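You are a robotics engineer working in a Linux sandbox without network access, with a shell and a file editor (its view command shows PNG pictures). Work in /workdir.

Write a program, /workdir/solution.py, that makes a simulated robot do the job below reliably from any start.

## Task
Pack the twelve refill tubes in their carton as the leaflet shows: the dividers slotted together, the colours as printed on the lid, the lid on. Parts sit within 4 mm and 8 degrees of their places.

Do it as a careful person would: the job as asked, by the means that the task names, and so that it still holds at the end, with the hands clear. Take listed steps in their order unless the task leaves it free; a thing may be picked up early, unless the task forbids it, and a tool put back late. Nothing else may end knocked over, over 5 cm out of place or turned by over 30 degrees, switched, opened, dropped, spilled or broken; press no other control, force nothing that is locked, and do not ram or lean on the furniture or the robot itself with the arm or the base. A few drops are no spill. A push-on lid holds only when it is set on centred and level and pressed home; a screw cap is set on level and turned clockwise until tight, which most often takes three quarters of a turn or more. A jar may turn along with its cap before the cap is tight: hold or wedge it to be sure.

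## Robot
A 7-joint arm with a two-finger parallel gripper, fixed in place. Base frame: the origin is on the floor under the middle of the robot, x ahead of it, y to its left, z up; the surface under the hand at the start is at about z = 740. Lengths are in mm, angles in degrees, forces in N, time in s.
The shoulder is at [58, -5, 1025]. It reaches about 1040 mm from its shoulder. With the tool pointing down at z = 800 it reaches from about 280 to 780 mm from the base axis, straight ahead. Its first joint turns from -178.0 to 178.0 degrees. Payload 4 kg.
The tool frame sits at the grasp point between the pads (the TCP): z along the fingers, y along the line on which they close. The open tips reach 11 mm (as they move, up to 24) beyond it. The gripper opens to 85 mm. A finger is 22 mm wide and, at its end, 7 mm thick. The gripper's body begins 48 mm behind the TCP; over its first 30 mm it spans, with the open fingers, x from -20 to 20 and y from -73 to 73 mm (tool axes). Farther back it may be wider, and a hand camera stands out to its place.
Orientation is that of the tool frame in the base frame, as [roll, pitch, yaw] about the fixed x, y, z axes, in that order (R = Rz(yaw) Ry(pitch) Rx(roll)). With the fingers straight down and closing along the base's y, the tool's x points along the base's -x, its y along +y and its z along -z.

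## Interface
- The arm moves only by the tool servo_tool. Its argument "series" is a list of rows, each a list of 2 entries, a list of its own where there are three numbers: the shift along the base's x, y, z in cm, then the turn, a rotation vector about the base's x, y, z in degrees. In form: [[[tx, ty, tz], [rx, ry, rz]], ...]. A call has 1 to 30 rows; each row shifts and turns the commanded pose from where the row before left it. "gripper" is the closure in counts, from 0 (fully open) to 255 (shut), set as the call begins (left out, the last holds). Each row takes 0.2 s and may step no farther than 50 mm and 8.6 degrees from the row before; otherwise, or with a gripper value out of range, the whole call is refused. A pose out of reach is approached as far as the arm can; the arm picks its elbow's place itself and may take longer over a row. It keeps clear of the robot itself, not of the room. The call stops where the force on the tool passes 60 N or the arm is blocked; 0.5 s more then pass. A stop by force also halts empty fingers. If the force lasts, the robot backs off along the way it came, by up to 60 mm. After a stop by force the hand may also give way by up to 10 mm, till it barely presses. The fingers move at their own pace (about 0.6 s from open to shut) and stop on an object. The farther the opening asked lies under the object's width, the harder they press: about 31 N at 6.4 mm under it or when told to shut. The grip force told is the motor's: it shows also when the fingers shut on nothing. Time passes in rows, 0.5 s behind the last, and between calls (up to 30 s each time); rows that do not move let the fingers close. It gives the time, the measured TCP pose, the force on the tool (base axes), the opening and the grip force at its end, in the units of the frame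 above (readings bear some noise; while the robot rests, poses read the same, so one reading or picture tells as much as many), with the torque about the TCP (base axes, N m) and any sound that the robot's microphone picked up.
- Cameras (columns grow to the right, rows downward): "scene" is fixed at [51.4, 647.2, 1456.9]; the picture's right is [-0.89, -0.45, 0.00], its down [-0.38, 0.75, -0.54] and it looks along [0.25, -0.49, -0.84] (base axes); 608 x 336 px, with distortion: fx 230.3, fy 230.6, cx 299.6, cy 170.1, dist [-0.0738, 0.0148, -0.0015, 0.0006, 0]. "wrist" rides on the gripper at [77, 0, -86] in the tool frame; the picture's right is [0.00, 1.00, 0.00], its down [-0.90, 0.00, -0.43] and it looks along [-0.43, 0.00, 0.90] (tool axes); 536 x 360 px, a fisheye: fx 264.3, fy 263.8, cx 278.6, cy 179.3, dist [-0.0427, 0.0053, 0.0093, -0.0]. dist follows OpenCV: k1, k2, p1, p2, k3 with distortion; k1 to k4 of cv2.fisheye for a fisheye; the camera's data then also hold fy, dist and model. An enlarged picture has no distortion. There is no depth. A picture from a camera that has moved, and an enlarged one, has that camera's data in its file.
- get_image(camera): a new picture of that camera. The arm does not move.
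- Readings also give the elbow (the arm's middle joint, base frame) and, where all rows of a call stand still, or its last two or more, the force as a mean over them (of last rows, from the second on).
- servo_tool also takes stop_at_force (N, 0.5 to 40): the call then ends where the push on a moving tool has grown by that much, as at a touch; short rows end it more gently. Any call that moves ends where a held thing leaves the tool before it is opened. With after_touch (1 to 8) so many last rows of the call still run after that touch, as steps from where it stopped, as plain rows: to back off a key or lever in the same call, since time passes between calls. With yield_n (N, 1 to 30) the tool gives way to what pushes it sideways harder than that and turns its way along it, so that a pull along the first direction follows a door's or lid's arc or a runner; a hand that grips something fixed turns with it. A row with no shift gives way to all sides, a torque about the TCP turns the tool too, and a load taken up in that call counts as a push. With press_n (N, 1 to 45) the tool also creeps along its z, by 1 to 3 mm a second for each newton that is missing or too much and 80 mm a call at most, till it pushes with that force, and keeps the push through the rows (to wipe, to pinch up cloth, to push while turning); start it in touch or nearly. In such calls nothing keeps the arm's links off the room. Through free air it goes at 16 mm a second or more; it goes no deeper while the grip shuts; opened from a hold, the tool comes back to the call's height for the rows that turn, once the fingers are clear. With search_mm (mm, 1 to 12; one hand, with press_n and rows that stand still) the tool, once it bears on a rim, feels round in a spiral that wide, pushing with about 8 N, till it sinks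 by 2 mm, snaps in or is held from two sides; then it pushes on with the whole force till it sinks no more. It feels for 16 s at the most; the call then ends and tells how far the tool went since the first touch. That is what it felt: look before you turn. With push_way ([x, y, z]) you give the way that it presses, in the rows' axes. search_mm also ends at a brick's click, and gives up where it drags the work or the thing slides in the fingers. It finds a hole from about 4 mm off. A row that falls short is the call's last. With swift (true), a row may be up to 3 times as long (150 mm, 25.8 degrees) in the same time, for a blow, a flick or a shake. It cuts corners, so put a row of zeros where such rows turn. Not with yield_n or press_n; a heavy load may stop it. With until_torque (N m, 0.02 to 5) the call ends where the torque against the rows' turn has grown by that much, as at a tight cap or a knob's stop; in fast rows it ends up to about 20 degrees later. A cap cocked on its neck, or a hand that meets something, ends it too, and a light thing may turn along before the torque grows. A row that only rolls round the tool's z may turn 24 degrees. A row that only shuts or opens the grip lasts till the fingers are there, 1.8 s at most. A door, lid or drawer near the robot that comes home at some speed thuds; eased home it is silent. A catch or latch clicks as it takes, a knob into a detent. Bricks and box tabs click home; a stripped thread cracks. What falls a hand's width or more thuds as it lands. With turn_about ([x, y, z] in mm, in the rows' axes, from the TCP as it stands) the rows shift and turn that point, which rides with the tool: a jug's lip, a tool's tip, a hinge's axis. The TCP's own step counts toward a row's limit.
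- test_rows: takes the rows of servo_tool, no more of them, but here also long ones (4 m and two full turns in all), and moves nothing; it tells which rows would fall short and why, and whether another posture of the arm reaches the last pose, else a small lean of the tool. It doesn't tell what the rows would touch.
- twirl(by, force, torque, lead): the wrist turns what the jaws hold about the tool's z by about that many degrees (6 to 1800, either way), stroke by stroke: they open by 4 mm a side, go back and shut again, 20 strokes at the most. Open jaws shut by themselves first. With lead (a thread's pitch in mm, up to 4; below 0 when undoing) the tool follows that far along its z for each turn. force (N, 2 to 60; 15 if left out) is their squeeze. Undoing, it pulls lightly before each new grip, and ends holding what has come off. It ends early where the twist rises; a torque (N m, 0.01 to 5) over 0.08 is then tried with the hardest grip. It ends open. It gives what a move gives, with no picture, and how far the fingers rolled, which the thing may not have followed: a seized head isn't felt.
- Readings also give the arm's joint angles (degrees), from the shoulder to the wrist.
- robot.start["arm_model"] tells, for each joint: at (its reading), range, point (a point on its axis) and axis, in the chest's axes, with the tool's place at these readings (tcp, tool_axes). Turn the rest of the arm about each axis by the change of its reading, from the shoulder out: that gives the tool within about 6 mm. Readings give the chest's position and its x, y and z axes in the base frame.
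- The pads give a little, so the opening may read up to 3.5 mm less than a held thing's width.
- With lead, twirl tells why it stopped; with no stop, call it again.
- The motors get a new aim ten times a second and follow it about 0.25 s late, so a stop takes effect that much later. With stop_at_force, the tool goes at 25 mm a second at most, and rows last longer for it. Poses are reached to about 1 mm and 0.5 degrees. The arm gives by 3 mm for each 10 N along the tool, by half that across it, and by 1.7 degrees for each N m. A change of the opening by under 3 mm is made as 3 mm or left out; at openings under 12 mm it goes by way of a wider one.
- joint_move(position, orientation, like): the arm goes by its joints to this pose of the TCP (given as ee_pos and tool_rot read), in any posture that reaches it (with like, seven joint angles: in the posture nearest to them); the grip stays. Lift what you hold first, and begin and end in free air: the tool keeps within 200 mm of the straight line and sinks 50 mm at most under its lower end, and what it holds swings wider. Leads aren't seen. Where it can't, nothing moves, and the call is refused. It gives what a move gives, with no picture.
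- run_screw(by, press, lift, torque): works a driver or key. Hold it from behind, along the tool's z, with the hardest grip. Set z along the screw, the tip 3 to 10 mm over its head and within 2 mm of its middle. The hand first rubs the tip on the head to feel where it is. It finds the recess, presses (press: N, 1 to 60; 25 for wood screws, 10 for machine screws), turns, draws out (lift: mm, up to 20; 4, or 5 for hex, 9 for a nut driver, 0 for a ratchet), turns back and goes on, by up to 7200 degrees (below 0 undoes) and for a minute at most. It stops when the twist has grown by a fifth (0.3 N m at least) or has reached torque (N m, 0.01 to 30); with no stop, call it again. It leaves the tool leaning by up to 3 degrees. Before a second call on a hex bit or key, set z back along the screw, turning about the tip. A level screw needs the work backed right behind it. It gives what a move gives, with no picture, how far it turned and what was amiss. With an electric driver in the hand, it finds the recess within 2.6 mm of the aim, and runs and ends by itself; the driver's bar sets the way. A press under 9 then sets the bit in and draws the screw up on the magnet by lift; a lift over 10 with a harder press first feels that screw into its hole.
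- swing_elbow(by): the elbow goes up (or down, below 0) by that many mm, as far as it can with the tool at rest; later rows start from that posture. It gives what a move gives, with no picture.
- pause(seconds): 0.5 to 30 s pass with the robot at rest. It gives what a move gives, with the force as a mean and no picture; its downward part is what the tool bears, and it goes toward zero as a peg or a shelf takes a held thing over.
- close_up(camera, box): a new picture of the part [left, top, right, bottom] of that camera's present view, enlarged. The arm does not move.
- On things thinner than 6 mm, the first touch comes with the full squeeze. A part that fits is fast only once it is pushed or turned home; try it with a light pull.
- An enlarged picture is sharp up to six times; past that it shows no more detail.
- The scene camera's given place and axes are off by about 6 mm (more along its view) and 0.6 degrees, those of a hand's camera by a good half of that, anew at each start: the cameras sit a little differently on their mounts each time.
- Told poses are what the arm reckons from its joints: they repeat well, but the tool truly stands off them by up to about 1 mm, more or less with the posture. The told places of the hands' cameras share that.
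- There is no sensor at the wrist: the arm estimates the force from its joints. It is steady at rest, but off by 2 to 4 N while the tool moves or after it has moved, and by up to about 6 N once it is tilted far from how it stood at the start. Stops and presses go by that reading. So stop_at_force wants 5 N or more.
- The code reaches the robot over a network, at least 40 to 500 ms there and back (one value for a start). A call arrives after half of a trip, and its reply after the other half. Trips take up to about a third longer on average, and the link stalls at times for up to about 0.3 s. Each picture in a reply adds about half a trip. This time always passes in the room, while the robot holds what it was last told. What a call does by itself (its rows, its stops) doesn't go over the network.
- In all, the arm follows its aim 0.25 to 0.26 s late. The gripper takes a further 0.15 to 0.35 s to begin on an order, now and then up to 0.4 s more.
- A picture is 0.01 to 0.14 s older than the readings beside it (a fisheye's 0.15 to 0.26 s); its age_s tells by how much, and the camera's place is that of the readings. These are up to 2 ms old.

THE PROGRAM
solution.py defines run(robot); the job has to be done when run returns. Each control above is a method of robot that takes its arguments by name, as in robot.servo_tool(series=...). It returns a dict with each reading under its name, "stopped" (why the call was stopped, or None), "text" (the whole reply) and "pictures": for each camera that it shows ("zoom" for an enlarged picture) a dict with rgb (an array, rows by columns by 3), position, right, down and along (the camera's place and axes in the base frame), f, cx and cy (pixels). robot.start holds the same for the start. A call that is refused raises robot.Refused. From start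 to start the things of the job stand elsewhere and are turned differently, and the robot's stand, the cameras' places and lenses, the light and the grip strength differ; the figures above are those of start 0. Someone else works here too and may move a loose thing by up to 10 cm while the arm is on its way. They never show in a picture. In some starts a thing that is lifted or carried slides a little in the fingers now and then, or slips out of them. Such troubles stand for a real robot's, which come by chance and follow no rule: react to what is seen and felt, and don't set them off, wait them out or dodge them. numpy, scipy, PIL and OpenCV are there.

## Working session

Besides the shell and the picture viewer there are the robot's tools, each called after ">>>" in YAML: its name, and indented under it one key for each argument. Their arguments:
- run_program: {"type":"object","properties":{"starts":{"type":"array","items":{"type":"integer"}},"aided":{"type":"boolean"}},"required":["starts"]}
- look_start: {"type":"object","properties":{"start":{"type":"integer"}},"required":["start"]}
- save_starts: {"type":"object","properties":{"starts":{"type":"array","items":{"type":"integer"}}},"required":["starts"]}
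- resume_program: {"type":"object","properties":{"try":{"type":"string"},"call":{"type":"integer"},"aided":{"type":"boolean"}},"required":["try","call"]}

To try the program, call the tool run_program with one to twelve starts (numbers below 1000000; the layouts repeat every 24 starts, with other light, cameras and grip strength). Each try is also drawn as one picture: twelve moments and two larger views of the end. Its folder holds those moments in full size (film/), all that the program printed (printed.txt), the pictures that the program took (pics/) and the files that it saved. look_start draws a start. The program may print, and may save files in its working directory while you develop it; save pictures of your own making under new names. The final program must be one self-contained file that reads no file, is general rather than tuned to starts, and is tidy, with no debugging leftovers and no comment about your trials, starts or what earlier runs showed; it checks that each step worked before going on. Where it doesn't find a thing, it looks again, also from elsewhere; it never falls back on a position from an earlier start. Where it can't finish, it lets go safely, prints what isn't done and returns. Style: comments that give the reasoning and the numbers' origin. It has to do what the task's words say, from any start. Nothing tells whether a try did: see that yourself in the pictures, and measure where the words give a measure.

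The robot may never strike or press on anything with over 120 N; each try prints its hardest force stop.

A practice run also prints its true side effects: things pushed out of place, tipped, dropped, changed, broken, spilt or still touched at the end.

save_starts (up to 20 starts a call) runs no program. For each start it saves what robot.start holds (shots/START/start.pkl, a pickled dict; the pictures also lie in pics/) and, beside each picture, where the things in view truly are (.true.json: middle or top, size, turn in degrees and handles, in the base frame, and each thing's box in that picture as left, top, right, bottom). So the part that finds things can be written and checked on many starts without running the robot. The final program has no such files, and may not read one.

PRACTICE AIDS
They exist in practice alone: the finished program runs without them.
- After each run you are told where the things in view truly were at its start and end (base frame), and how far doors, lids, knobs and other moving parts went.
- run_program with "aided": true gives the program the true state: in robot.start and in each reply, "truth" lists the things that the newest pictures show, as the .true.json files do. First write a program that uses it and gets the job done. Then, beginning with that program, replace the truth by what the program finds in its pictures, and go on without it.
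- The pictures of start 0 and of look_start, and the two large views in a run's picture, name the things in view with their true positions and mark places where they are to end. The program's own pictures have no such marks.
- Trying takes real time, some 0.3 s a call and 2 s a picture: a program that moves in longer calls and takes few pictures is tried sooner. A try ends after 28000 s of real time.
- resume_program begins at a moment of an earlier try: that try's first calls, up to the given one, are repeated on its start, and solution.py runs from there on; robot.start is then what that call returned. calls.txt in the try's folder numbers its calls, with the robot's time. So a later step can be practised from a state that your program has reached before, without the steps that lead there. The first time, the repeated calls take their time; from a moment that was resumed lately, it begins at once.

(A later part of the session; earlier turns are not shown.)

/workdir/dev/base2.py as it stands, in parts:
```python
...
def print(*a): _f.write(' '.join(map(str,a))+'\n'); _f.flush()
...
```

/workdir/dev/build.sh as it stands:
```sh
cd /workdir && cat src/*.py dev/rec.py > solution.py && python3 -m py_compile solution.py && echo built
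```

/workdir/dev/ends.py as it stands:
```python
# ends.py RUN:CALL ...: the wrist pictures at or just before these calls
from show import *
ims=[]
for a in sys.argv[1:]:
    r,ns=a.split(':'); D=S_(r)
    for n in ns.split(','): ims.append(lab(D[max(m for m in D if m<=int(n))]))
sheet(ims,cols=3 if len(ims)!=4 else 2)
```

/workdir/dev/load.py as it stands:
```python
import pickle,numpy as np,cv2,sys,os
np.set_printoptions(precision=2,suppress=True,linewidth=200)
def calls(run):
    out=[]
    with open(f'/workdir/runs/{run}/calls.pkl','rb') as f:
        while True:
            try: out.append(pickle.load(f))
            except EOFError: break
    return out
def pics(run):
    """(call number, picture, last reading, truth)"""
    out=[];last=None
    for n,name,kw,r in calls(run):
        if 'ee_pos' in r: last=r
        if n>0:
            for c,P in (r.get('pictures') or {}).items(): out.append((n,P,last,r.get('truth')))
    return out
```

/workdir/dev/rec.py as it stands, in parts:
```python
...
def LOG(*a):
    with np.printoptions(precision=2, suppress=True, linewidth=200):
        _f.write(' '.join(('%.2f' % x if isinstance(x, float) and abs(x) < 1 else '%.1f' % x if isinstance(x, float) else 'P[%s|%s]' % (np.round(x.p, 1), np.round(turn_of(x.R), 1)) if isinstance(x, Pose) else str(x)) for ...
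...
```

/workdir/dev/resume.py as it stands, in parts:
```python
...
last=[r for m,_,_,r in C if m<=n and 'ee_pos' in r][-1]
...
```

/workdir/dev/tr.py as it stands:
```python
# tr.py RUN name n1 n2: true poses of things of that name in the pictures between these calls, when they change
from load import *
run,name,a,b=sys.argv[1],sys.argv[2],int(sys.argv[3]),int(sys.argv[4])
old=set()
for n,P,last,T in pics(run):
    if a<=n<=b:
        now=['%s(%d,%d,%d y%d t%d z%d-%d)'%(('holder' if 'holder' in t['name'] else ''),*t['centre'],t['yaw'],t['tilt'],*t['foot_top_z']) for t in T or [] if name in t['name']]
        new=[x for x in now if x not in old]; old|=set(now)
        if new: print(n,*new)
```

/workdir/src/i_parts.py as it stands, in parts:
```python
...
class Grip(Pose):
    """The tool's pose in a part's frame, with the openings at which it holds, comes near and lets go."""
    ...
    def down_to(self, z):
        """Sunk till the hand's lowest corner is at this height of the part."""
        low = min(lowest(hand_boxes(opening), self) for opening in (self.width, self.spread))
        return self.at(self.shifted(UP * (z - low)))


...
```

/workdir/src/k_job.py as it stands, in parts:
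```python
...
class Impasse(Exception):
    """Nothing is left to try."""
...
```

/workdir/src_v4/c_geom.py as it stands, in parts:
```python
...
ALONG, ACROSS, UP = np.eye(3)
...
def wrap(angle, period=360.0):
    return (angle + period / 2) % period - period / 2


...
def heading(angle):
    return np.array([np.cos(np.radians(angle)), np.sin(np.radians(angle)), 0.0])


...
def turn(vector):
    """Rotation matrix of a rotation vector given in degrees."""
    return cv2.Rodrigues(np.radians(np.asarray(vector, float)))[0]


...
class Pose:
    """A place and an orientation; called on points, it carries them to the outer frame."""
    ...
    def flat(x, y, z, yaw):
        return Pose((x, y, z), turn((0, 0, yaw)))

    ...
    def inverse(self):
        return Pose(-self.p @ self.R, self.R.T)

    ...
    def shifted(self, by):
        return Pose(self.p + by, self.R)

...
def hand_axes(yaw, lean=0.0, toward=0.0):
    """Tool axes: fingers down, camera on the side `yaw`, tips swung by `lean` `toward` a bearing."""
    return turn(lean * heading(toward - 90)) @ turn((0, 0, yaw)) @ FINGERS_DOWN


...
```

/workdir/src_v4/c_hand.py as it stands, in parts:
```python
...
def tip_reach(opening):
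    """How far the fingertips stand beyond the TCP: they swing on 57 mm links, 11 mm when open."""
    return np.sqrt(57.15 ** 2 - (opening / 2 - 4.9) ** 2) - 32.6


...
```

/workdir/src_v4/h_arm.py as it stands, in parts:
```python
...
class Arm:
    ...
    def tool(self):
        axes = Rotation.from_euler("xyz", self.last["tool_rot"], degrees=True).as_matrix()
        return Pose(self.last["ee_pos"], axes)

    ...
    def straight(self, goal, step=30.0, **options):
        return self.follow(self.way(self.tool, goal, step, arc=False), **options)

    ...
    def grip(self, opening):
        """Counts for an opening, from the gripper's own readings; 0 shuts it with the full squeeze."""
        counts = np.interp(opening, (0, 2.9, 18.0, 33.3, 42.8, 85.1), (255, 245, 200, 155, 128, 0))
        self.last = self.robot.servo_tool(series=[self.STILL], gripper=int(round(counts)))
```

View /workdir/tmp/a.png

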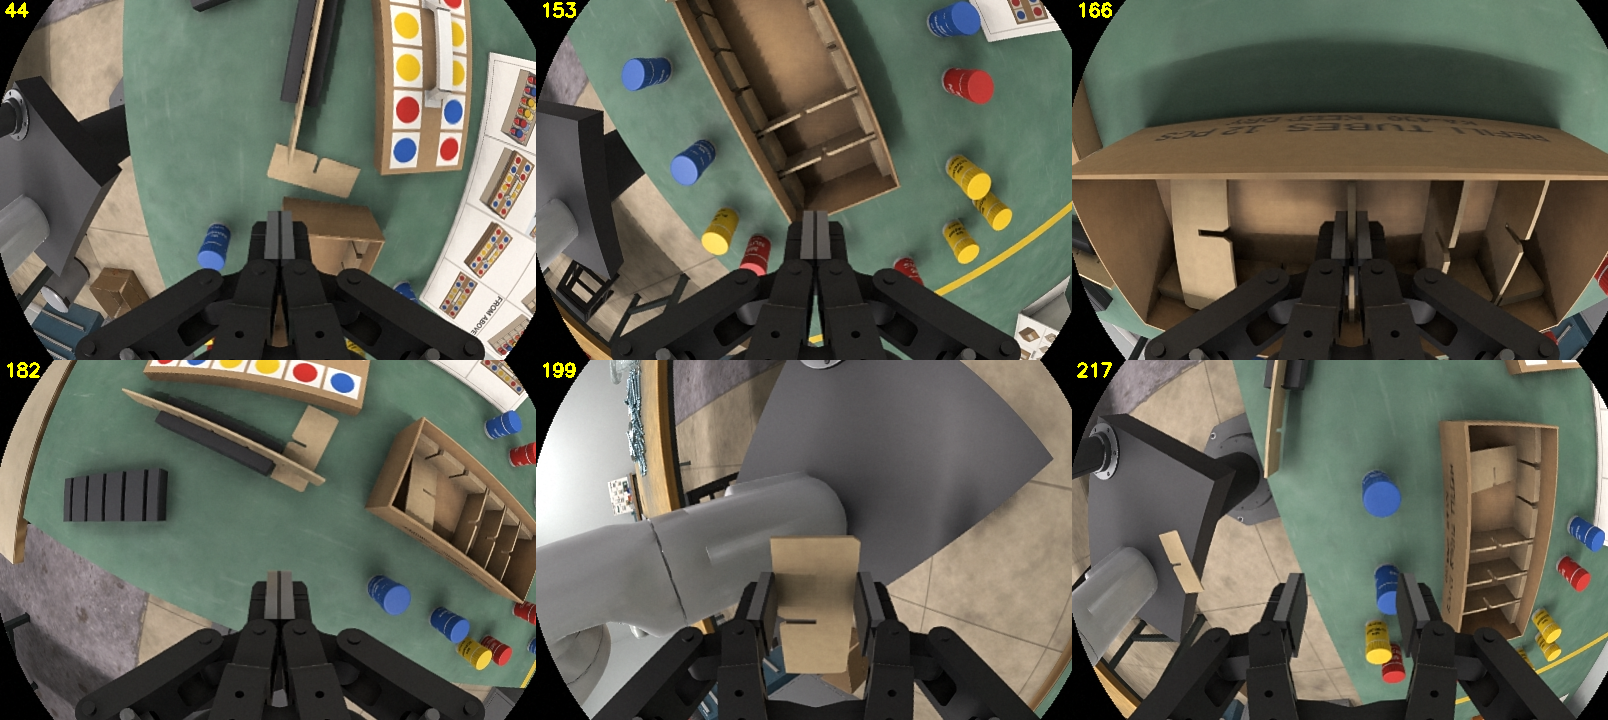

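```bash
cd /workdir/dev; awk '/^  #(10[6-9]|11[01]|12[89]|13[0-3]|15[0-3]|17[7-9]|18[01]|199|20[0-2]) /' ../runs/041_start20/log.txt | grep -v get_im | cut -c1-150; python3 tr.py 041_start20 'short div' 85 225 | cut -c1-200; grep -A22 'def search_rack' ../src/g_things.py; python3 ends.py 041_start20:107,129,150,177,199,222
```

```text
  #106 servo 9  t298 593.4 52.1 857.8 | -179 0 36 F 0 0 0 w 48.8 g0 q 17 41 20 83 -15 58 43 
  #108 servo 2  t299 594.1 53.1 857.9 | 179 0 36 F 0 0 0 w 48.8 g0 q 17 41 20 83 -16 57 43 
  #109 servo 27 stop=8 t305 594.3 52.8 760.5 | -179 0 36 F -1 0 3 w 48.8 g0 q 15 50 17 87 -18 45 45 
  #110 servo 1 grip=255 t308 596.0 53.6 766.0 | -179 0 36 F 0 1 9 w 0.00 g21 q 15 49 17 86 -18 46 45 
  #111 servo 1 grip=109 t310 595.6 53.5 765.9 | -179 0 36 F 0 0 0 w 49.1 g0 q 15 49 16 87 -18 46 45 
  #128 swing 0 by=300 t374 595.4 50.3 859.7 | 179 0 -144 F 0 0 0 w 49.1 g0 q 7 40 4 82 -3 56 -146 out of reach, approached as far as the arm can: row 
  #130 servo 2  t375 595.2 50.4 859.4 | 179 0 -144 F 0 0 0 w 49.1 g0 q 7 40 4 82 -3 56 -146 
  #131 servo 27 stop=8 t381 596.6 50.5 763.5 | -179 0 -144 F 0 0 1 w 49.1 g0 q 7 49 4 86 -4 44 -146 stopped in row 27: the force on the tool changed b
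  #132 servo 1 grip=255 t383 596.8 50.8 763.5 | -179 0 -144 F 0 0 1 w 0.00 g25 q 7 49 4 86 -4 44 -146 
  #133 servo 1 grip=109 t384 597.0 50.4 763.6 | -179 0 -144 F 0 0 1 w 48.4 g0 q 7 49 4 86 -4 44 -146 
  #150 servo 2  t442 560.4 81.0 858.9 | -179 0 33 F 1 0 0 w 48.4 g0 q 6 37 -4 89 3 52 21 
  #151 servo 27 stop=8 t448 560.8 80.8 761.2 | 179 0 33 F 1 0 2 w 48.4 g0 q 6 47 -3 93 4 39 20 
  #152 servo 1 grip=255 t450 561.1 81.5 762.7 | 179 0 33 F -1 0 5 w 40.0 g31 q 7 46 -3 93 4 39 20 
  #153 servo 10  t452 560.3 80.7 862.2 | 179 0 33 F 0 0 0 w 40.0 g30 q 6 37 -4 89 3 53 21 
  #177 servo 2  t541 426.1 379.7 858.3 | 179 0 44 F 0 0 -1 w 48.4 g0 q 47 39 2 85 -1 55 0 
  #178 servo 27 stop=8 t548 426.4 380.5 761.0 | -180 0 44 F 0 0 1 w 48.4 g0 q 47 48 2 88 -2 42 0 
  #179 servo 1 grip=255 t550 426.7 381.4 762.6 | -179 0 44 F 0 0 5 w 40.0 g30 q 47 48 1 88 -2 42 0 
  #180 servo 10  t552 426.0 380.4 861.8 | -179 0 44 F 0 0 0 w 40.0 g30 q 47 39 1 85 -1 55 0 
  #181 servo 21  t568 373.2 421.9 866.8 | 173 0 56 F 1 1 0 w 28.4 g0 q 55 39 -2 85 9 56 -6 heard: thud | stopped in row 5: the held thing left the too
  #199 servo 2  t627 404.2 388.0 858.1 | 179 0 37 F 0 0 0 w 48.4 g0 q 54 38 10 87 -7 53 -4 
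  #200 servo 27 stop=8 t633 404.0 387.5 760.5 | -179 0 37 F -1 0 2 w 48.8 g0 q 53 47 8 91 -9 41 -2 
  #201 servo 1 grip=255 t635 404.9 388.9 766.1 | -179 0 37 F -1 0 11 w 0.00 g21 q 53 47 8 91 -9 42 -2 
  #202 servo 1 grip=109 t637 405.4 389.0 765.8 | -179 0 37 F 0 1 0 w 48.8 g0 q 52 47 8 90 -9 42 -2 
86 (40,523,770 y40 t0 z750-790) (61,499,770 y40 t0 z750-790) (570,26,881 y31 t122 z842-920) (217,350,763 y144 t0 z743-783) (192,315,763 y143 t0 z743-783)
92 (578,39,741 y37 t90 z740-743)
115 (579,38,741 y36 t90 z740-743)
136 (591,99,741 y33 t90 z740-743)
155 (412,364,843 y45 t89 z841-845)
161 (412,365,741 y45 t90 z740-743)
183 (389,374,741 y38 t90 z740-743)
205 (394,369,741 y34 t90 z740-743)
223 (11,499,858 y130 t45 z842-873)
def search_rack(sights, plan, table, half):
    """An empty rack: its footprint is where a sight shows dark grey both at its top's height and at its foot's."""
    def read(sight, pixels):
        return np.minimum(sample(sight.fields["grey"], pixels), sample(sight.fields["grey"], plan.pixels(sight, table)))
    grey = plan.layer(sights, table + RACK_HEIGHT, read, 0.5)
    inside, around = rectangle(*half - 2.5, 0), rectangle(*half + 4, 0)
    return plan.best(lambda yaw: plan.mean_under(grey, inside, yaw) - plan.mean_under(grey, around, yaw),
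                     np.arange(0, 180, 1.5), table + RACKED)


def ring(radius, count):
    angles = np.linspace(0, 2 * np.pi, count, endpoint=False)
    return radius * np.column_stack([np.cos(angles), np.sin(angles), np.zeros(count)])


def lid_dots():
    return np.array([((i - 2.5) * PITCH, side * DOT_ROW, 0) for side in (1, -1) for i in range(6)])


def lid_outline(sight, pose):
    """The printed dots, against the white squares they sit on, but for what the handle hides or is seen too flat."""
    eye, out, edges = pose.local(sight.pose.p), ring(1, 12), []
    for dot in lid_dots():
```

View /workdir/tmp/a.png

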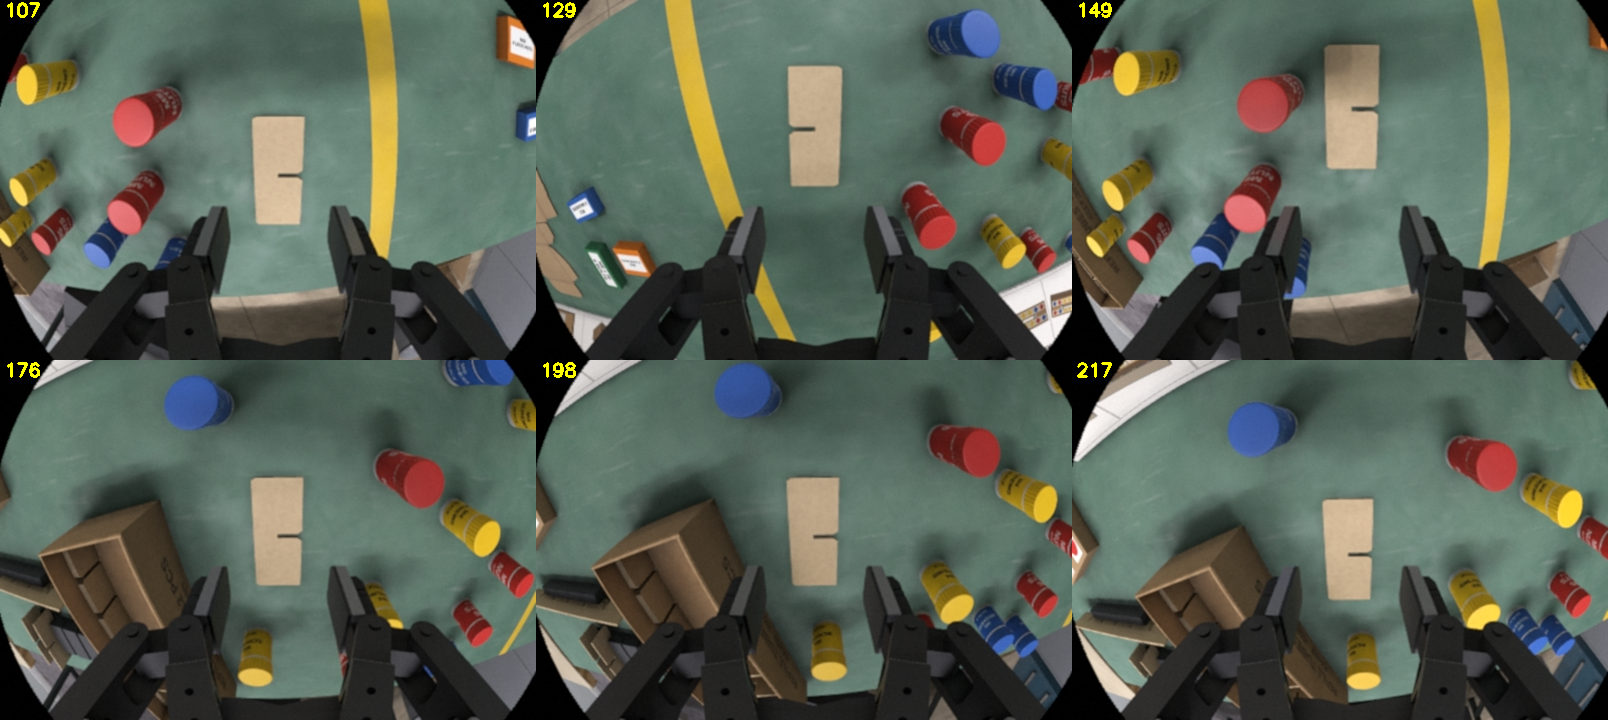

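```bash
cd /workdir/dev; cat resume.py | head -30; cat > x_flat.py <<'E'
def hook(k):
    arm, b = k.arm, k.bench
    def plate():
        T = k.robot.get_image(camera='wrist')['truth']
        return min((t for t in T if t['name'] == 'short divider'), key=lambda t: np.linalg.norm(np.array(t['centre'])[:2] - arm.tool.p[:2]))
    rng = np.random.default_rng(0); res = {}
    for rep in range(4):
      for up, ask in ((0, 0), (1.6, 0), (0, 37.5), (1.0, 37.5), (1.6, 37.5), (1.0, 35.5)):
        t = plate(); c = np.array(t['centre'], float); yaw = wrap(t['yaw'] - 36, 180) + 36
        if t['tilt'] < 80 or np.linalg.norm(c[:2] - (578, 39)) > 90: print('gone', t['centre']); print(res); return
        p = c + 21 * heading(yaw) + rng.normal(0, 0.7) * heading(yaw + 90); R = hand_axes(yaw + rng.normal(0, 1))
        arm.straight(Pose((*p[:2], 790), R))
        arm.straight(Pose((*p[:2], 758.5), R), step=4.0, stop_at_force=8)
        if arm.tool.p[2] > 762: arm.straight(Pose((*p[:2], 758.5), R), step=4.0, stop_at_force=8)
        z0 = arm.tool.p[2]
        if up: arm.straight(arm.tool.shifted(UP * up))
        z1 = arm.tool.p[2]
        arm.grip(ask); w1, f1, z2 = arm.opening, arm.last['gripper_force'], arm.tool.p[2]
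        here = Pose((*p[:2], 850), R)
        arm.straight(here)
        arm.straight(Pose(here.p, turn(40 * heading(yaw)) @ R)); arm.straight(here)
        w2 = arm.opening
        LOG('EXP', up, ask, z0, z1, z2, w1, f1, w2); res.setdefault((up, ask), []).append(int(w2 > 39))
        if w2 > 39: arm.straight(Pose((*(np.array([578, 39, 0]) + 21 * heading(36))[:2], 763.5), hand_axes(36)))
        arm.grip(49); arm.straight(Pose((*p[:2], 858), R))
    print(res)
E
python3 resume.py 041_start20 108 x_flat.py
```

```text
# resume.py RUN CALL [hook.py]: builds a solution.py that goes on from that call with the program's state of then
from load import *
import sys,os
run,n=sys.argv[1],int(sys.argv[2]); C=calls(run); os.system('sh /workdir/dev/build.sh')
S=[r for m,_,_,r in C if m==n][0]['state']; st=C[0][3]
if 'arm_model' not in st: st=calls(open(f'/workdir/runs/{run}/solution.py').read().split('#ORIGIN ')[1].split()[0])[0][3]; 
last=[r for m,_,_,r in C if m<=n and 'ee_pos' in r][-1]
keep={k:st[k] for k in ('arm_model','chest position','chest axes')}
keep.update({k:last[k] for k in ('ee_pos','tool_rot','gripper_width','joint angles','elbow','contact_force')})
hook=open(sys.argv[3]).read() if len(sys.argv)>3 else ''
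open('/workdir/solution.py','a').write(f'''
#ORIGIN {run}
_S={S!r}
_rec=Rec.__init__
def _r(s,robot): _rec(s,robot); s.start=dict({keep!r},**robot.start)
Rec.__init__=_r
def HOOK(k): pass
{hook}
def _survey(k): _restore(k,_S); HOOK(k)
Packer.survey=_survey
''')
built
```

```bash
cd /workdir/dev; cat >> x_flat.py <<'E'
def HOOK(k):
    hook(k); raise Impasse('experiment over')
E
python3 resume.py 041_start20 108 x_flat.py
```

```text
built
```

>>> resume_program:
  try: "041_start20"
  call: 108
  aided: true

```text
start 20: the program ran to its end; ended at 570 s after 169 calls; force stops 0; side effects: none; picture: runs/042_start20/film.png
truly, at the start (base frame, mm): tube carton middle [240.0, 388.0, 775.0], turned -126.0 degrees; short divider middle [40.0, 524.0, 770.0], turned 40.0 degrees; short divider middle [60.0, 500.0, 770.0], turned 40.0 degrees; short divider middle [81.0, 475.0, 770.0], turned 40.0 degrees; short divider middle [102.0, 451.0, 770.0], turned 40.0 degrees; short divider middle [122.0, 426.0, 770.0], turned 40.0 degrees; long divider middle [111.0, 594.0, 770.0], turned -50.0 degrees; red refill tube middle [376.0, 219.0, 770.0], turned 116.0 degrees; blue refill tube middle [452.0, 72.0, 770.0], turned 170.0 degrees; yellow refill tube middle [546.0, 261.0, 770.0], turned 90.0 degrees; yellow refill tube middle [429.0, 257.0, 770.0], turned -148.0 degrees; red refill tube middle [520.0, 343.0, 770.0], turned 32.0 degrees; blue refill tube middle [456.0, 474.0, 770.0], turned -164.0 degrees; blue refill tube middle [432.0, 143.0, 770.0], turned -85.0 degrees; red refill tube middle [575.0, 149.0, 770.0], turned -17.0 degrees; yellow refill tube middle [311.0, 297.0, 770.0], turned 82.0 degrees
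truly, at the end (base frame, mm): tube carton middle [244.0, 386.0, 775.0], turned -126.0 degrees; short divider middle [40.0, 523.0, 770.0], turned 40.0 degrees; short divider middle [61.0, 499.0, 770.0], turned 40.0 degrees; short divider middle [600.0, -50.0, 741.0], turned 13.0 degrees; short divider middle [217.0, 350.0, 763.0], turned 144.0 degrees; short divider middle [192.0, 315.0, 763.0], turned 143.0 degrees; long divider middle [111.0, 594.0, 770.0], turned -50.0 degrees; red refill tube middle [376.0, 219.0, 770.0], turned 116.0 degrees; blue refill tube middle [452.0, 72.0, 770.0], turned 170.0 degrees; yellow refill tube middle [546.0, 261.0, 770.0], turned 90.0 degrees; yellow refill tube middle [429.0, 257.0, 770.0], turned -148.0 degrees; red refill tube middle [520.0, 343.0, 770.0], turned 32.0 degrees; blue refill tube middle [456.0, 474.0, 770.0], turned -164.0 degrees; blue refill tube middle [432.0, 143.0, 770.0], turned -85.0 degrees; red refill tube middle [575.0, 149.0, 770.0], turned -17.0 degrees; yellow refill tube middle [311.0, 297.0, 770.0], turned 82.0 degrees
gone [600.0, -50.0, 741.0]
{(0, 0): [0, 0, 0], (1.6, 0): [1, 0, 0], (0, 37.5): [0, 0, 0], (1.0, 37.5): [0, 0, 0], (1.6, 37.5): [0, 0, 0], (1.0, 35.5): [1, 0]}
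Stopped: experiment over
Not packed: short divider, short divider, short divider, long divider, red tube, red tube, red tube, red tube, blue tube, blue tube, blue tube, blue tube, yellow tube, yellow tube, yellow tube, yellow tube, lid
```

```bash
cd /workdir; grep -h EXP runs/042*/log.txt | sort -k2,3
```

```text
EXP 0 0 760.6 760.6 762.0 40.0 30.7 0.00
EXP 0 0 760.6 760.6 766.0 0.00 21.1 0.00
EXP 0 0 760.8 760.8 766.2 0.00 21.6 0.00
EXP 0 37.5 760.7 760.7 762.4 40.0 8.5 36.7
EXP 0 37.5 760.8 760.8 762.0 40.0 7.4 37.3
EXP 0 37.5 760.8 760.8 762.1 40.0 9.5 36.4
EXP 1.0 35.5 760.5 760.6 762.3 40.0 14.7 40.0
EXP 1.0 35.5 760.6 760.7 764.3 37.6 8.4 34.7
EXP 1.0 37.5 760.7 760.7 762.1 40.0 8.4 36.7
EXP 1.0 37.5 760.7 760.7 764.7 37.3 8.1 37.3
EXP 1.0 37.5 760.9 760.9 762.4 40.0 8.7 36.7
EXP 1.6 0 760.7 760.7 762.9 40.0 30.6 0.00
EXP 1.6 0 760.8 760.9 762.6 40.0 31.1 40.0
EXP 1.6 0 760.8 760.9 766.1 0.00 21.3 0.00
EXP 1.6 37.5 760.6 760.7 762.0 40.0 9.3 36.7
EXP 1.6 37.5 760.8 760.9 762.4 40.0 9.1 36.7
EXP 1.6 37.5 761.0 761.0 764.4 38.3 4.8 36.4
```

```bash
cd /workdir; grep -B5 EXP runs/042*/log.txt | grep -v '^--' | sed -e 's/ q .\{18,30\}[0-9] /  /' | cut -c1-170 | awk '/EXP/||/w [34]/' | head -44
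```

```text
  #3 servo 9 stop=8 t304 595.0 51.4 760.6 | -179 0 36 F 0 0 2 w 48.8 g0  
  #4 servo 1 grip=255 t306 595.3 51.3 762.0 | -179 0 36 F 0 0 5 w 40.0 g30  
EXP 0 0 760.6 760.6 762.0 40.0 30.7 0.00
  #13 servo 2  t320 603.4 40.5 760.9 | 180 0 35 F 1 1 0 w 48.8 g0  
  #14 servo 1 grip=255 t322 604.6 40.6 762.6 | 179 0 35 F 0 1 3 w 40.0 g31  
  #15 servo 5  t323 603.1 41.1 848.0 | 179 0 35 F 0 -1 0 w 40.0 g30  
  #16 servo 8  t326 603.7 39.9 849.5 | -139 0 34 F 0 2 0 w 40.0 g30  
  #17 servo 8  t328 604.6 40.7 850.2 | 179 0 35 F 1 0 0 w 40.0 g30  
EXP 1.6 0 760.8 760.9 762.6 40.0 31.1 40.0
  #23 servo 9 stop=8 t338 594.1 49.6 760.8 | -179 0 35 F 0 0 3 w 48.4 g0  
  #24 servo 1 grip=143 t339 594.7 49.2 762.0 | -179 0 35 F 0 1 5 w 40.0 g7  
  #25 servo 5  t340 594.0 48.4 825.9 | -179 0 35 F 0 0 -1 w 37.3 g0  stopped in row 3: the held thing left the tool; the commanded pose is now the measured one
  #26 servo 8  t342 595.0 49.1 850.4 | -140 0 35 F -1 1 0 w 37.3 g0  
  #27 servo 8  t345 593.9 48.2 849.3 | -179 0 35 F 0 0 0 w 37.3 g0  
EXP 0 37.5 760.8 760.8 762.0 40.0 7.4 37.3
  #33 servo 2  t353 593.9 47.6 760.7 | -179 0 36 F 0 0 3 w 49.1 g0  
  #34 servo 1 grip=143 t355 594.8 47.5 762.1 | -179 0 36 F 0 0 4 w 40.0 g8  
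  #35 servo 5  t356 593.9 47.7 819.1 | -180 0 36 F 1 0 0 w 36.7 g0  stopped in row 3: the held thing left the tool; the commanded pose is now the measured one
  #36 servo 8  t358 594.9 48.1 850.2 | -140 0 35 F 0 0 0 w 36.7 g0  
  #37 servo 8  t361 594.2 47.4 850.1 | -179 0 35 F 0 0 0 w 36.7 g0  
EXP 1.0 37.5 760.7 760.7 762.1 40.0 8.4 36.7
  #43 servo 2  t369 596.6 44.1 760.7 | -179 0 34 F 0 0 0 w 48.8 g0  
  #44 servo 1 grip=143 t370 596.8 44.4 762.0 | -179 0 34 F 1 0 1 w 40.0 g9  
  #45 servo 5  t372 595.4 45.3 848.5 | 179 0 35 F 0 0 -1 w 36.7 g0  stopped in row 5: the held thing left the tool; the commanded pose is now the measured one
  #46 servo 8  t374 595.7 44.2 849.7 | -140 0 35 F -1 0 0 w 36.7 g0  
  #47 servo 8  t377 596.9 45.1 849.8 | -179 0 34 F 0 0 0 w 36.7 g0  
EXP 1.6 37.5 760.6 760.7 762.0 40.0 9.3 36.7
  #53 servo 2  t385 596.0 41.5 760.6 | -179 0 31 F 0 1 2 w 48.8 g0  
  #54 servo 1 grip=149 t386 596.9 41.7 762.3 | 179 0 30 F 0 0 5 w 40.0 g14  
  #55 servo 5  t388 593.9 41.3 847.3 | -180 0 31 F 0 0 -1 w 40.0 g13  
  #56 servo 8  t390 595.2 40.8 850.1 | -140 0 31 F 0 2 0 w 40.0 g13  
  #57 servo 8  t393 596.0 42.3 850.3 | -179 0 30 F 0 0 -1 w 40.0 g14  
EXP 1.0 35.5 760.5 760.6 762.3 40.0 14.7 40.0
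  #63 servo 9 stop=8 t402 597.6 32.0 760.6 | -179 0 24 F -1 0 3 w 49.7 g0  
  #65 servo 5  t405 596.4 32.1 816.0 | 179 0 24 F 0 1 0 w 0.00 g24  stopped in row 3: the held thing left the tool; the commanded pose is now the measured one
EXP 0 0 760.6 760.6 766.0 0.00 21.1 0.00
  #73 servo 2  t418 603.3 17.1 760.9 | -180 0 21 F 1 0 1 w 48.8 g0  
  #75 servo 5  t422 604.3 17.5 814.2 | 179 0 21 F 0 0 -1 w 0.00 g22  stopped in row 3: the held thing left the tool; the commanded pose is now the measured one
EXP 1.6 0 760.8 760.9 766.1 0.00 21.3 0.00
  #82 servo 9 stop=8 t434 609.8 8.2 760.8 | 179 0 19 F 0 0 4 w 48.8 g1  
  #83 servo 1 grip=143 t435 610.1 9.8 762.1 | 180 0 19 F 0 2 5 w 40.0 g9  
  #84 servo 5  t436 607.9 6.4 819.0 | 179 0 19 F 0 0 -1 w 36.7 g0  stopped in row 3: the held thing left the tool; the commanded pose is now the measured one
  #85 servo 8  t439 609.5 7.2 850.0 | -140 0 19 F 0 1 0 w 36.4 g0  
  #86 servo 8  t441 608.5 8.2 850.3 | -179 0 19 F 0 1 0 w 36.4 g0  
```

```bash
cd /workdir/dev; cat > x_flat.py <<'E'
def hook(k):
    arm, b = k.arm, k.bench
    home = np.array([560., 10, 0]); Y = 10.
    def plate():
        T = k.robot.get_image(camera='wrist')['truth']
        return min((t for t in T if t['name'] == 'short divider'), key=lambda t: np.linalg.norm(np.array(t['centre'])[:2] - home[:2]))
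    rng = np.random.default_rng(0); res = {}
    for rep in range(4):
      for lean, pre in VARS:
        t = plate(); c = np.array(t['centre'], float); yaw = wrap(t['yaw'] - Y, 180) + Y
        if t['tilt'] < 80 or np.linalg.norm(c[:2] - home[:2]) > 130: print('gone', t['centre']); print(res); return
        p = c + 21 * heading(yaw) + rng.normal(0, 0.7) * heading(yaw + 90); yaw += rng.normal(0, 1); R = hand_axes(yaw, lean, yaw)
        tool = Grip(Pose(p - R[:, 2] * tip_reach(40), R), 40, 40, 40).down_to(739.5 - pre)
        arm.straight(tool.shifted(UP * 30))
        arm.straight(tool, step=4.0)
        z0 = arm.tool.p[2] - tool.p[2]
        arm.grip(0); w1, f1, z2 = arm.opening, arm.last['contact_force'][2], arm.tool.p[2] - tool.p[2]
        here = tool.shifted(UP * 90)
        arm.straight(here); w0 = arm.opening
        if w0 > 39: arm.straight(Pose(here.p, turn(40 * heading(yaw)) @ R)); arm.straight(here)
        w2 = arm.opening
        LOG('EXP', lean, pre, z0, z2, f1, w1, w0, w2); res.setdefault((lean, pre), []).append(int(w2 > 39))
        if w2 > 39: arm.straight(Pose.flat(*home[:2], 0, Y) * Pose.flat(*c[:2], 0, yaw).inverse() * tool.shifted(UP * (pre + 1)))
        arm.grip(49); arm.straight(arm.tool.shifted(UP * 40)); arm.straight(Pose((*p[:2], 858), hand_axes(Y)))
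    print(res)
VARS = ((45, 0), (0, -0.7), (25, 0), (58, 0), (45, 2), (0, 4))
def HOOK(k):
    hook(k); raise Impasse('experiment over')
E
python3 resume.py 041_start20 108 x_flat.py
```

```text
built
```

>>> resume_program:
  try: "041_start20"
  call: 108
  aided: true

```text
start 20: the program ran to its end; ended at 743 s after 234 calls; force stops 0; side effects: none; picture: runs/043_start20/film.png
truly, at the start (base frame, mm): tube carton middle [240.0, 388.0, 775.0], turned -126.0 degrees; short divider middle [40.0, 524.0, 770.0], turned 40.0 degrees; short divider middle [60.0, 500.0, 770.0], turned 40.0 degrees; short divider middle [81.0, 475.0, 770.0], turned 40.0 degrees; short divider middle [102.0, 451.0, 770.0], turned 40.0 degrees; short divider middle [122.0, 426.0, 770.0], turned 40.0 degrees; long divider middle [111.0, 594.0, 770.0], turned -50.0 degrees; red refill tube middle [376.0, 219.0, 770.0], turned 116.0 degrees; blue refill tube middle [452.0, 72.0, 770.0], turned 170.0 degrees; yellow refill tube middle [546.0, 261.0, 770.0], turned 90.0 degrees; yellow refill tube middle [429.0, 257.0, 770.0], turned -148.0 degrees; red refill tube middle [520.0, 343.0, 770.0], turned 32.0 degrees; blue refill tube middle [456.0, 474.0, 770.0], turned -164.0 degrees; blue refill tube middle [432.0, 143.0, 770.0], turned -85.0 degrees; red refill tube middle [575.0, 149.0, 770.0], turned -17.0 degrees; yellow refill tube middle [311.0, 297.0, 770.0], turned 82.0 degrees
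truly, at the end (base frame, mm): tube carton middle [244.0, 386.0, 775.0], turned -126.0 degrees; short divider middle [40.0, 523.0, 770.0], turned 40.0 degrees; short divider middle [61.0, 499.0, 770.0], turned 40.0 degrees; short divider middle [562.0, 4.0, 741.0], turned 10.0 degrees; short divider middle [217.0, 350.0, 763.0], turned 144.0 degrees; short divider middle [192.0, 315.0, 763.0], turned 143.0 degrees; long divider middle [111.0, 594.0, 770.0], turned -50.0 degrees; red refill tube middle [376.0, 219.0, 770.0], turned 116.0 degrees; blue refill tube middle [452.0, 72.0, 770.0], turned 170.0 degrees; yellow refill tube middle [546.0, 261.0, 770.0], turned 90.0 degrees; yellow refill tube middle [429.0, 257.0, 770.0], turned -148.0 degrees; red refill tube middle [520.0, 343.0, 770.0], turned 32.0 degrees; blue refill tube middle [456.0, 474.0, 770.0], turned -164.0 degrees; blue refill tube middle [432.0, 143.0, 770.0], turned -85.0 degrees; red refill tube middle [575.0, 149.0, 770.0], turned -17.0 degrees; yellow refill tube middle [311.0, 297.0, 770.0], turned 82.0 degrees
{(45, 0): [1, 1, 1, 1], (0, -0.7): [0, 0, 0, 0], (25, 0): [1, 0, 1, 0], (58, 0): [1, 0, 1, 1], (45, 2): [0, 1, 1, 1], (0, 4): [0, 0, 0, 0]}
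Stopped: experiment over
Not packed: short divider, short divider, short divider, long divider, red tube, red tube, red tube, red tube, blue tube, blue tube, blue tube, blue tube, yellow tube, yellow tube, yellow tube, yellow tube, lid
```

```bash
cd /workdir; grep -h EXP runs/043*/log.txt | sort -k2,3
```

```text
EXP 0 -0.70 -0.22 3.1 5.2 0.00 0.00 0.00
EXP 0 -0.70 0.08 4.6 6.8 0.00 0.00 0.00
EXP 0 -0.70 0.38 2.8 4.3 0.00 0.00 0.00
EXP 0 -0.70 0.98 3.6 5.4 0.00 0.00 0.00
EXP 0 4 2.3 7.9 13.7 2.0 0.00 0.00
EXP 0 4 2.8 4.1 6.3 40.0 0.00 0.00
EXP 0 4 2.8 4.3 7.1 40.0 0.40 0.40
EXP 0 4 4.0 5.5 9.1 40.0 0.00 0.00
EXP 25 0 -0.46 1.4 5.1 40.0 40.0 40.0
EXP 25 0 -0.56 0.84 2.0 40.0 40.0 0.00
EXP 25 0 0.14 0.64 2.5 40.0 40.0 11.5
EXP 25 0 0.24 1.6 4.2 40.0 40.0 40.0
EXP 45 0 -0.10 0.90 2.7 40.0 40.0 40.0
EXP 45 0 0.40 1.4 3.4 40.0 40.0 40.0
EXP 45 0 1.00 1.9 4.9 40.0 40.0 40.0
EXP 45 0 1.3 2.4 8.1 40.0 40.0 40.0
EXP 45 2 2.0 3.1 7.7 40.0 40.0 40.0
EXP 45 2 2.2 3.0 7.1 40.0 40.0 40.0
EXP 45 2 2.9 4.0 9.4 40.0 0.00 0.00
EXP 45 2 3.2 4.0 9.4 40.0 40.0 40.0
EXP 58 0 0.74 1.5 5.1 40.0 40.0 40.0
EXP 58 0 1.0 2.0 5.0 40.0 40.0 40.0
EXP 58 0 1.6 2.4 5.5 40.0 40.0 40.0
EXP 58 0 3.8 5.2 12.5 0.00 0.00 0.00
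```

```bash
cd /workdir; ls; wc -l src/*.py; cat dev/build.sh dev/h1.sh; cat src/a_head.py | head -120
```

```text
__pycache__
dev
exp
pics
runs
shots
solution.py
src
src_v1
src_v2
src_v3
src_v4
start0
tmp
    18 src/a_head.py
    23 src/b_const.py
    98 src/c_geom.py
    41 src/c_hand.py
    66 src/d_view.py
    64 src/e_sight.py
   197 src/f_fit.py
   181 src/g_things.py
   128 src/h_arm.py
   701 src/i_parts.py
   285 src/j_bench.py
   481 src/k_job.py
  2283 total
cd /workdir && cat src/*.py dev/rec.py > solution.py && python3 -m py_compile solution.py && echo built
cd /workdir; sh dev/build.sh; sed "s/SEED/${1:-0}/" dev/drop1.py >> solution.py; python3 -c "import ast;ast.parse(open('solution.py').read())"
"""Pack twelve refill tubes in their carton: short dividers, long divider, tubes, lid.

Lengths are in mm, angles in degrees, forces in N. Things are found by fitting their
known shapes to the wrist camera's pictures; every part is looked at just before it is
taken, again in the hand over the carton, and once more after it is let go.
"""
from bisect import bisect_left
from copy import copy
from functools import cached_property
from itertools import product

import cv2
import numpy as np
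from scipy import ndimage
from scipy.optimize import least_squares
from scipy.spatial import cKDTree
from scipy.spatial.transform import Rotation
```

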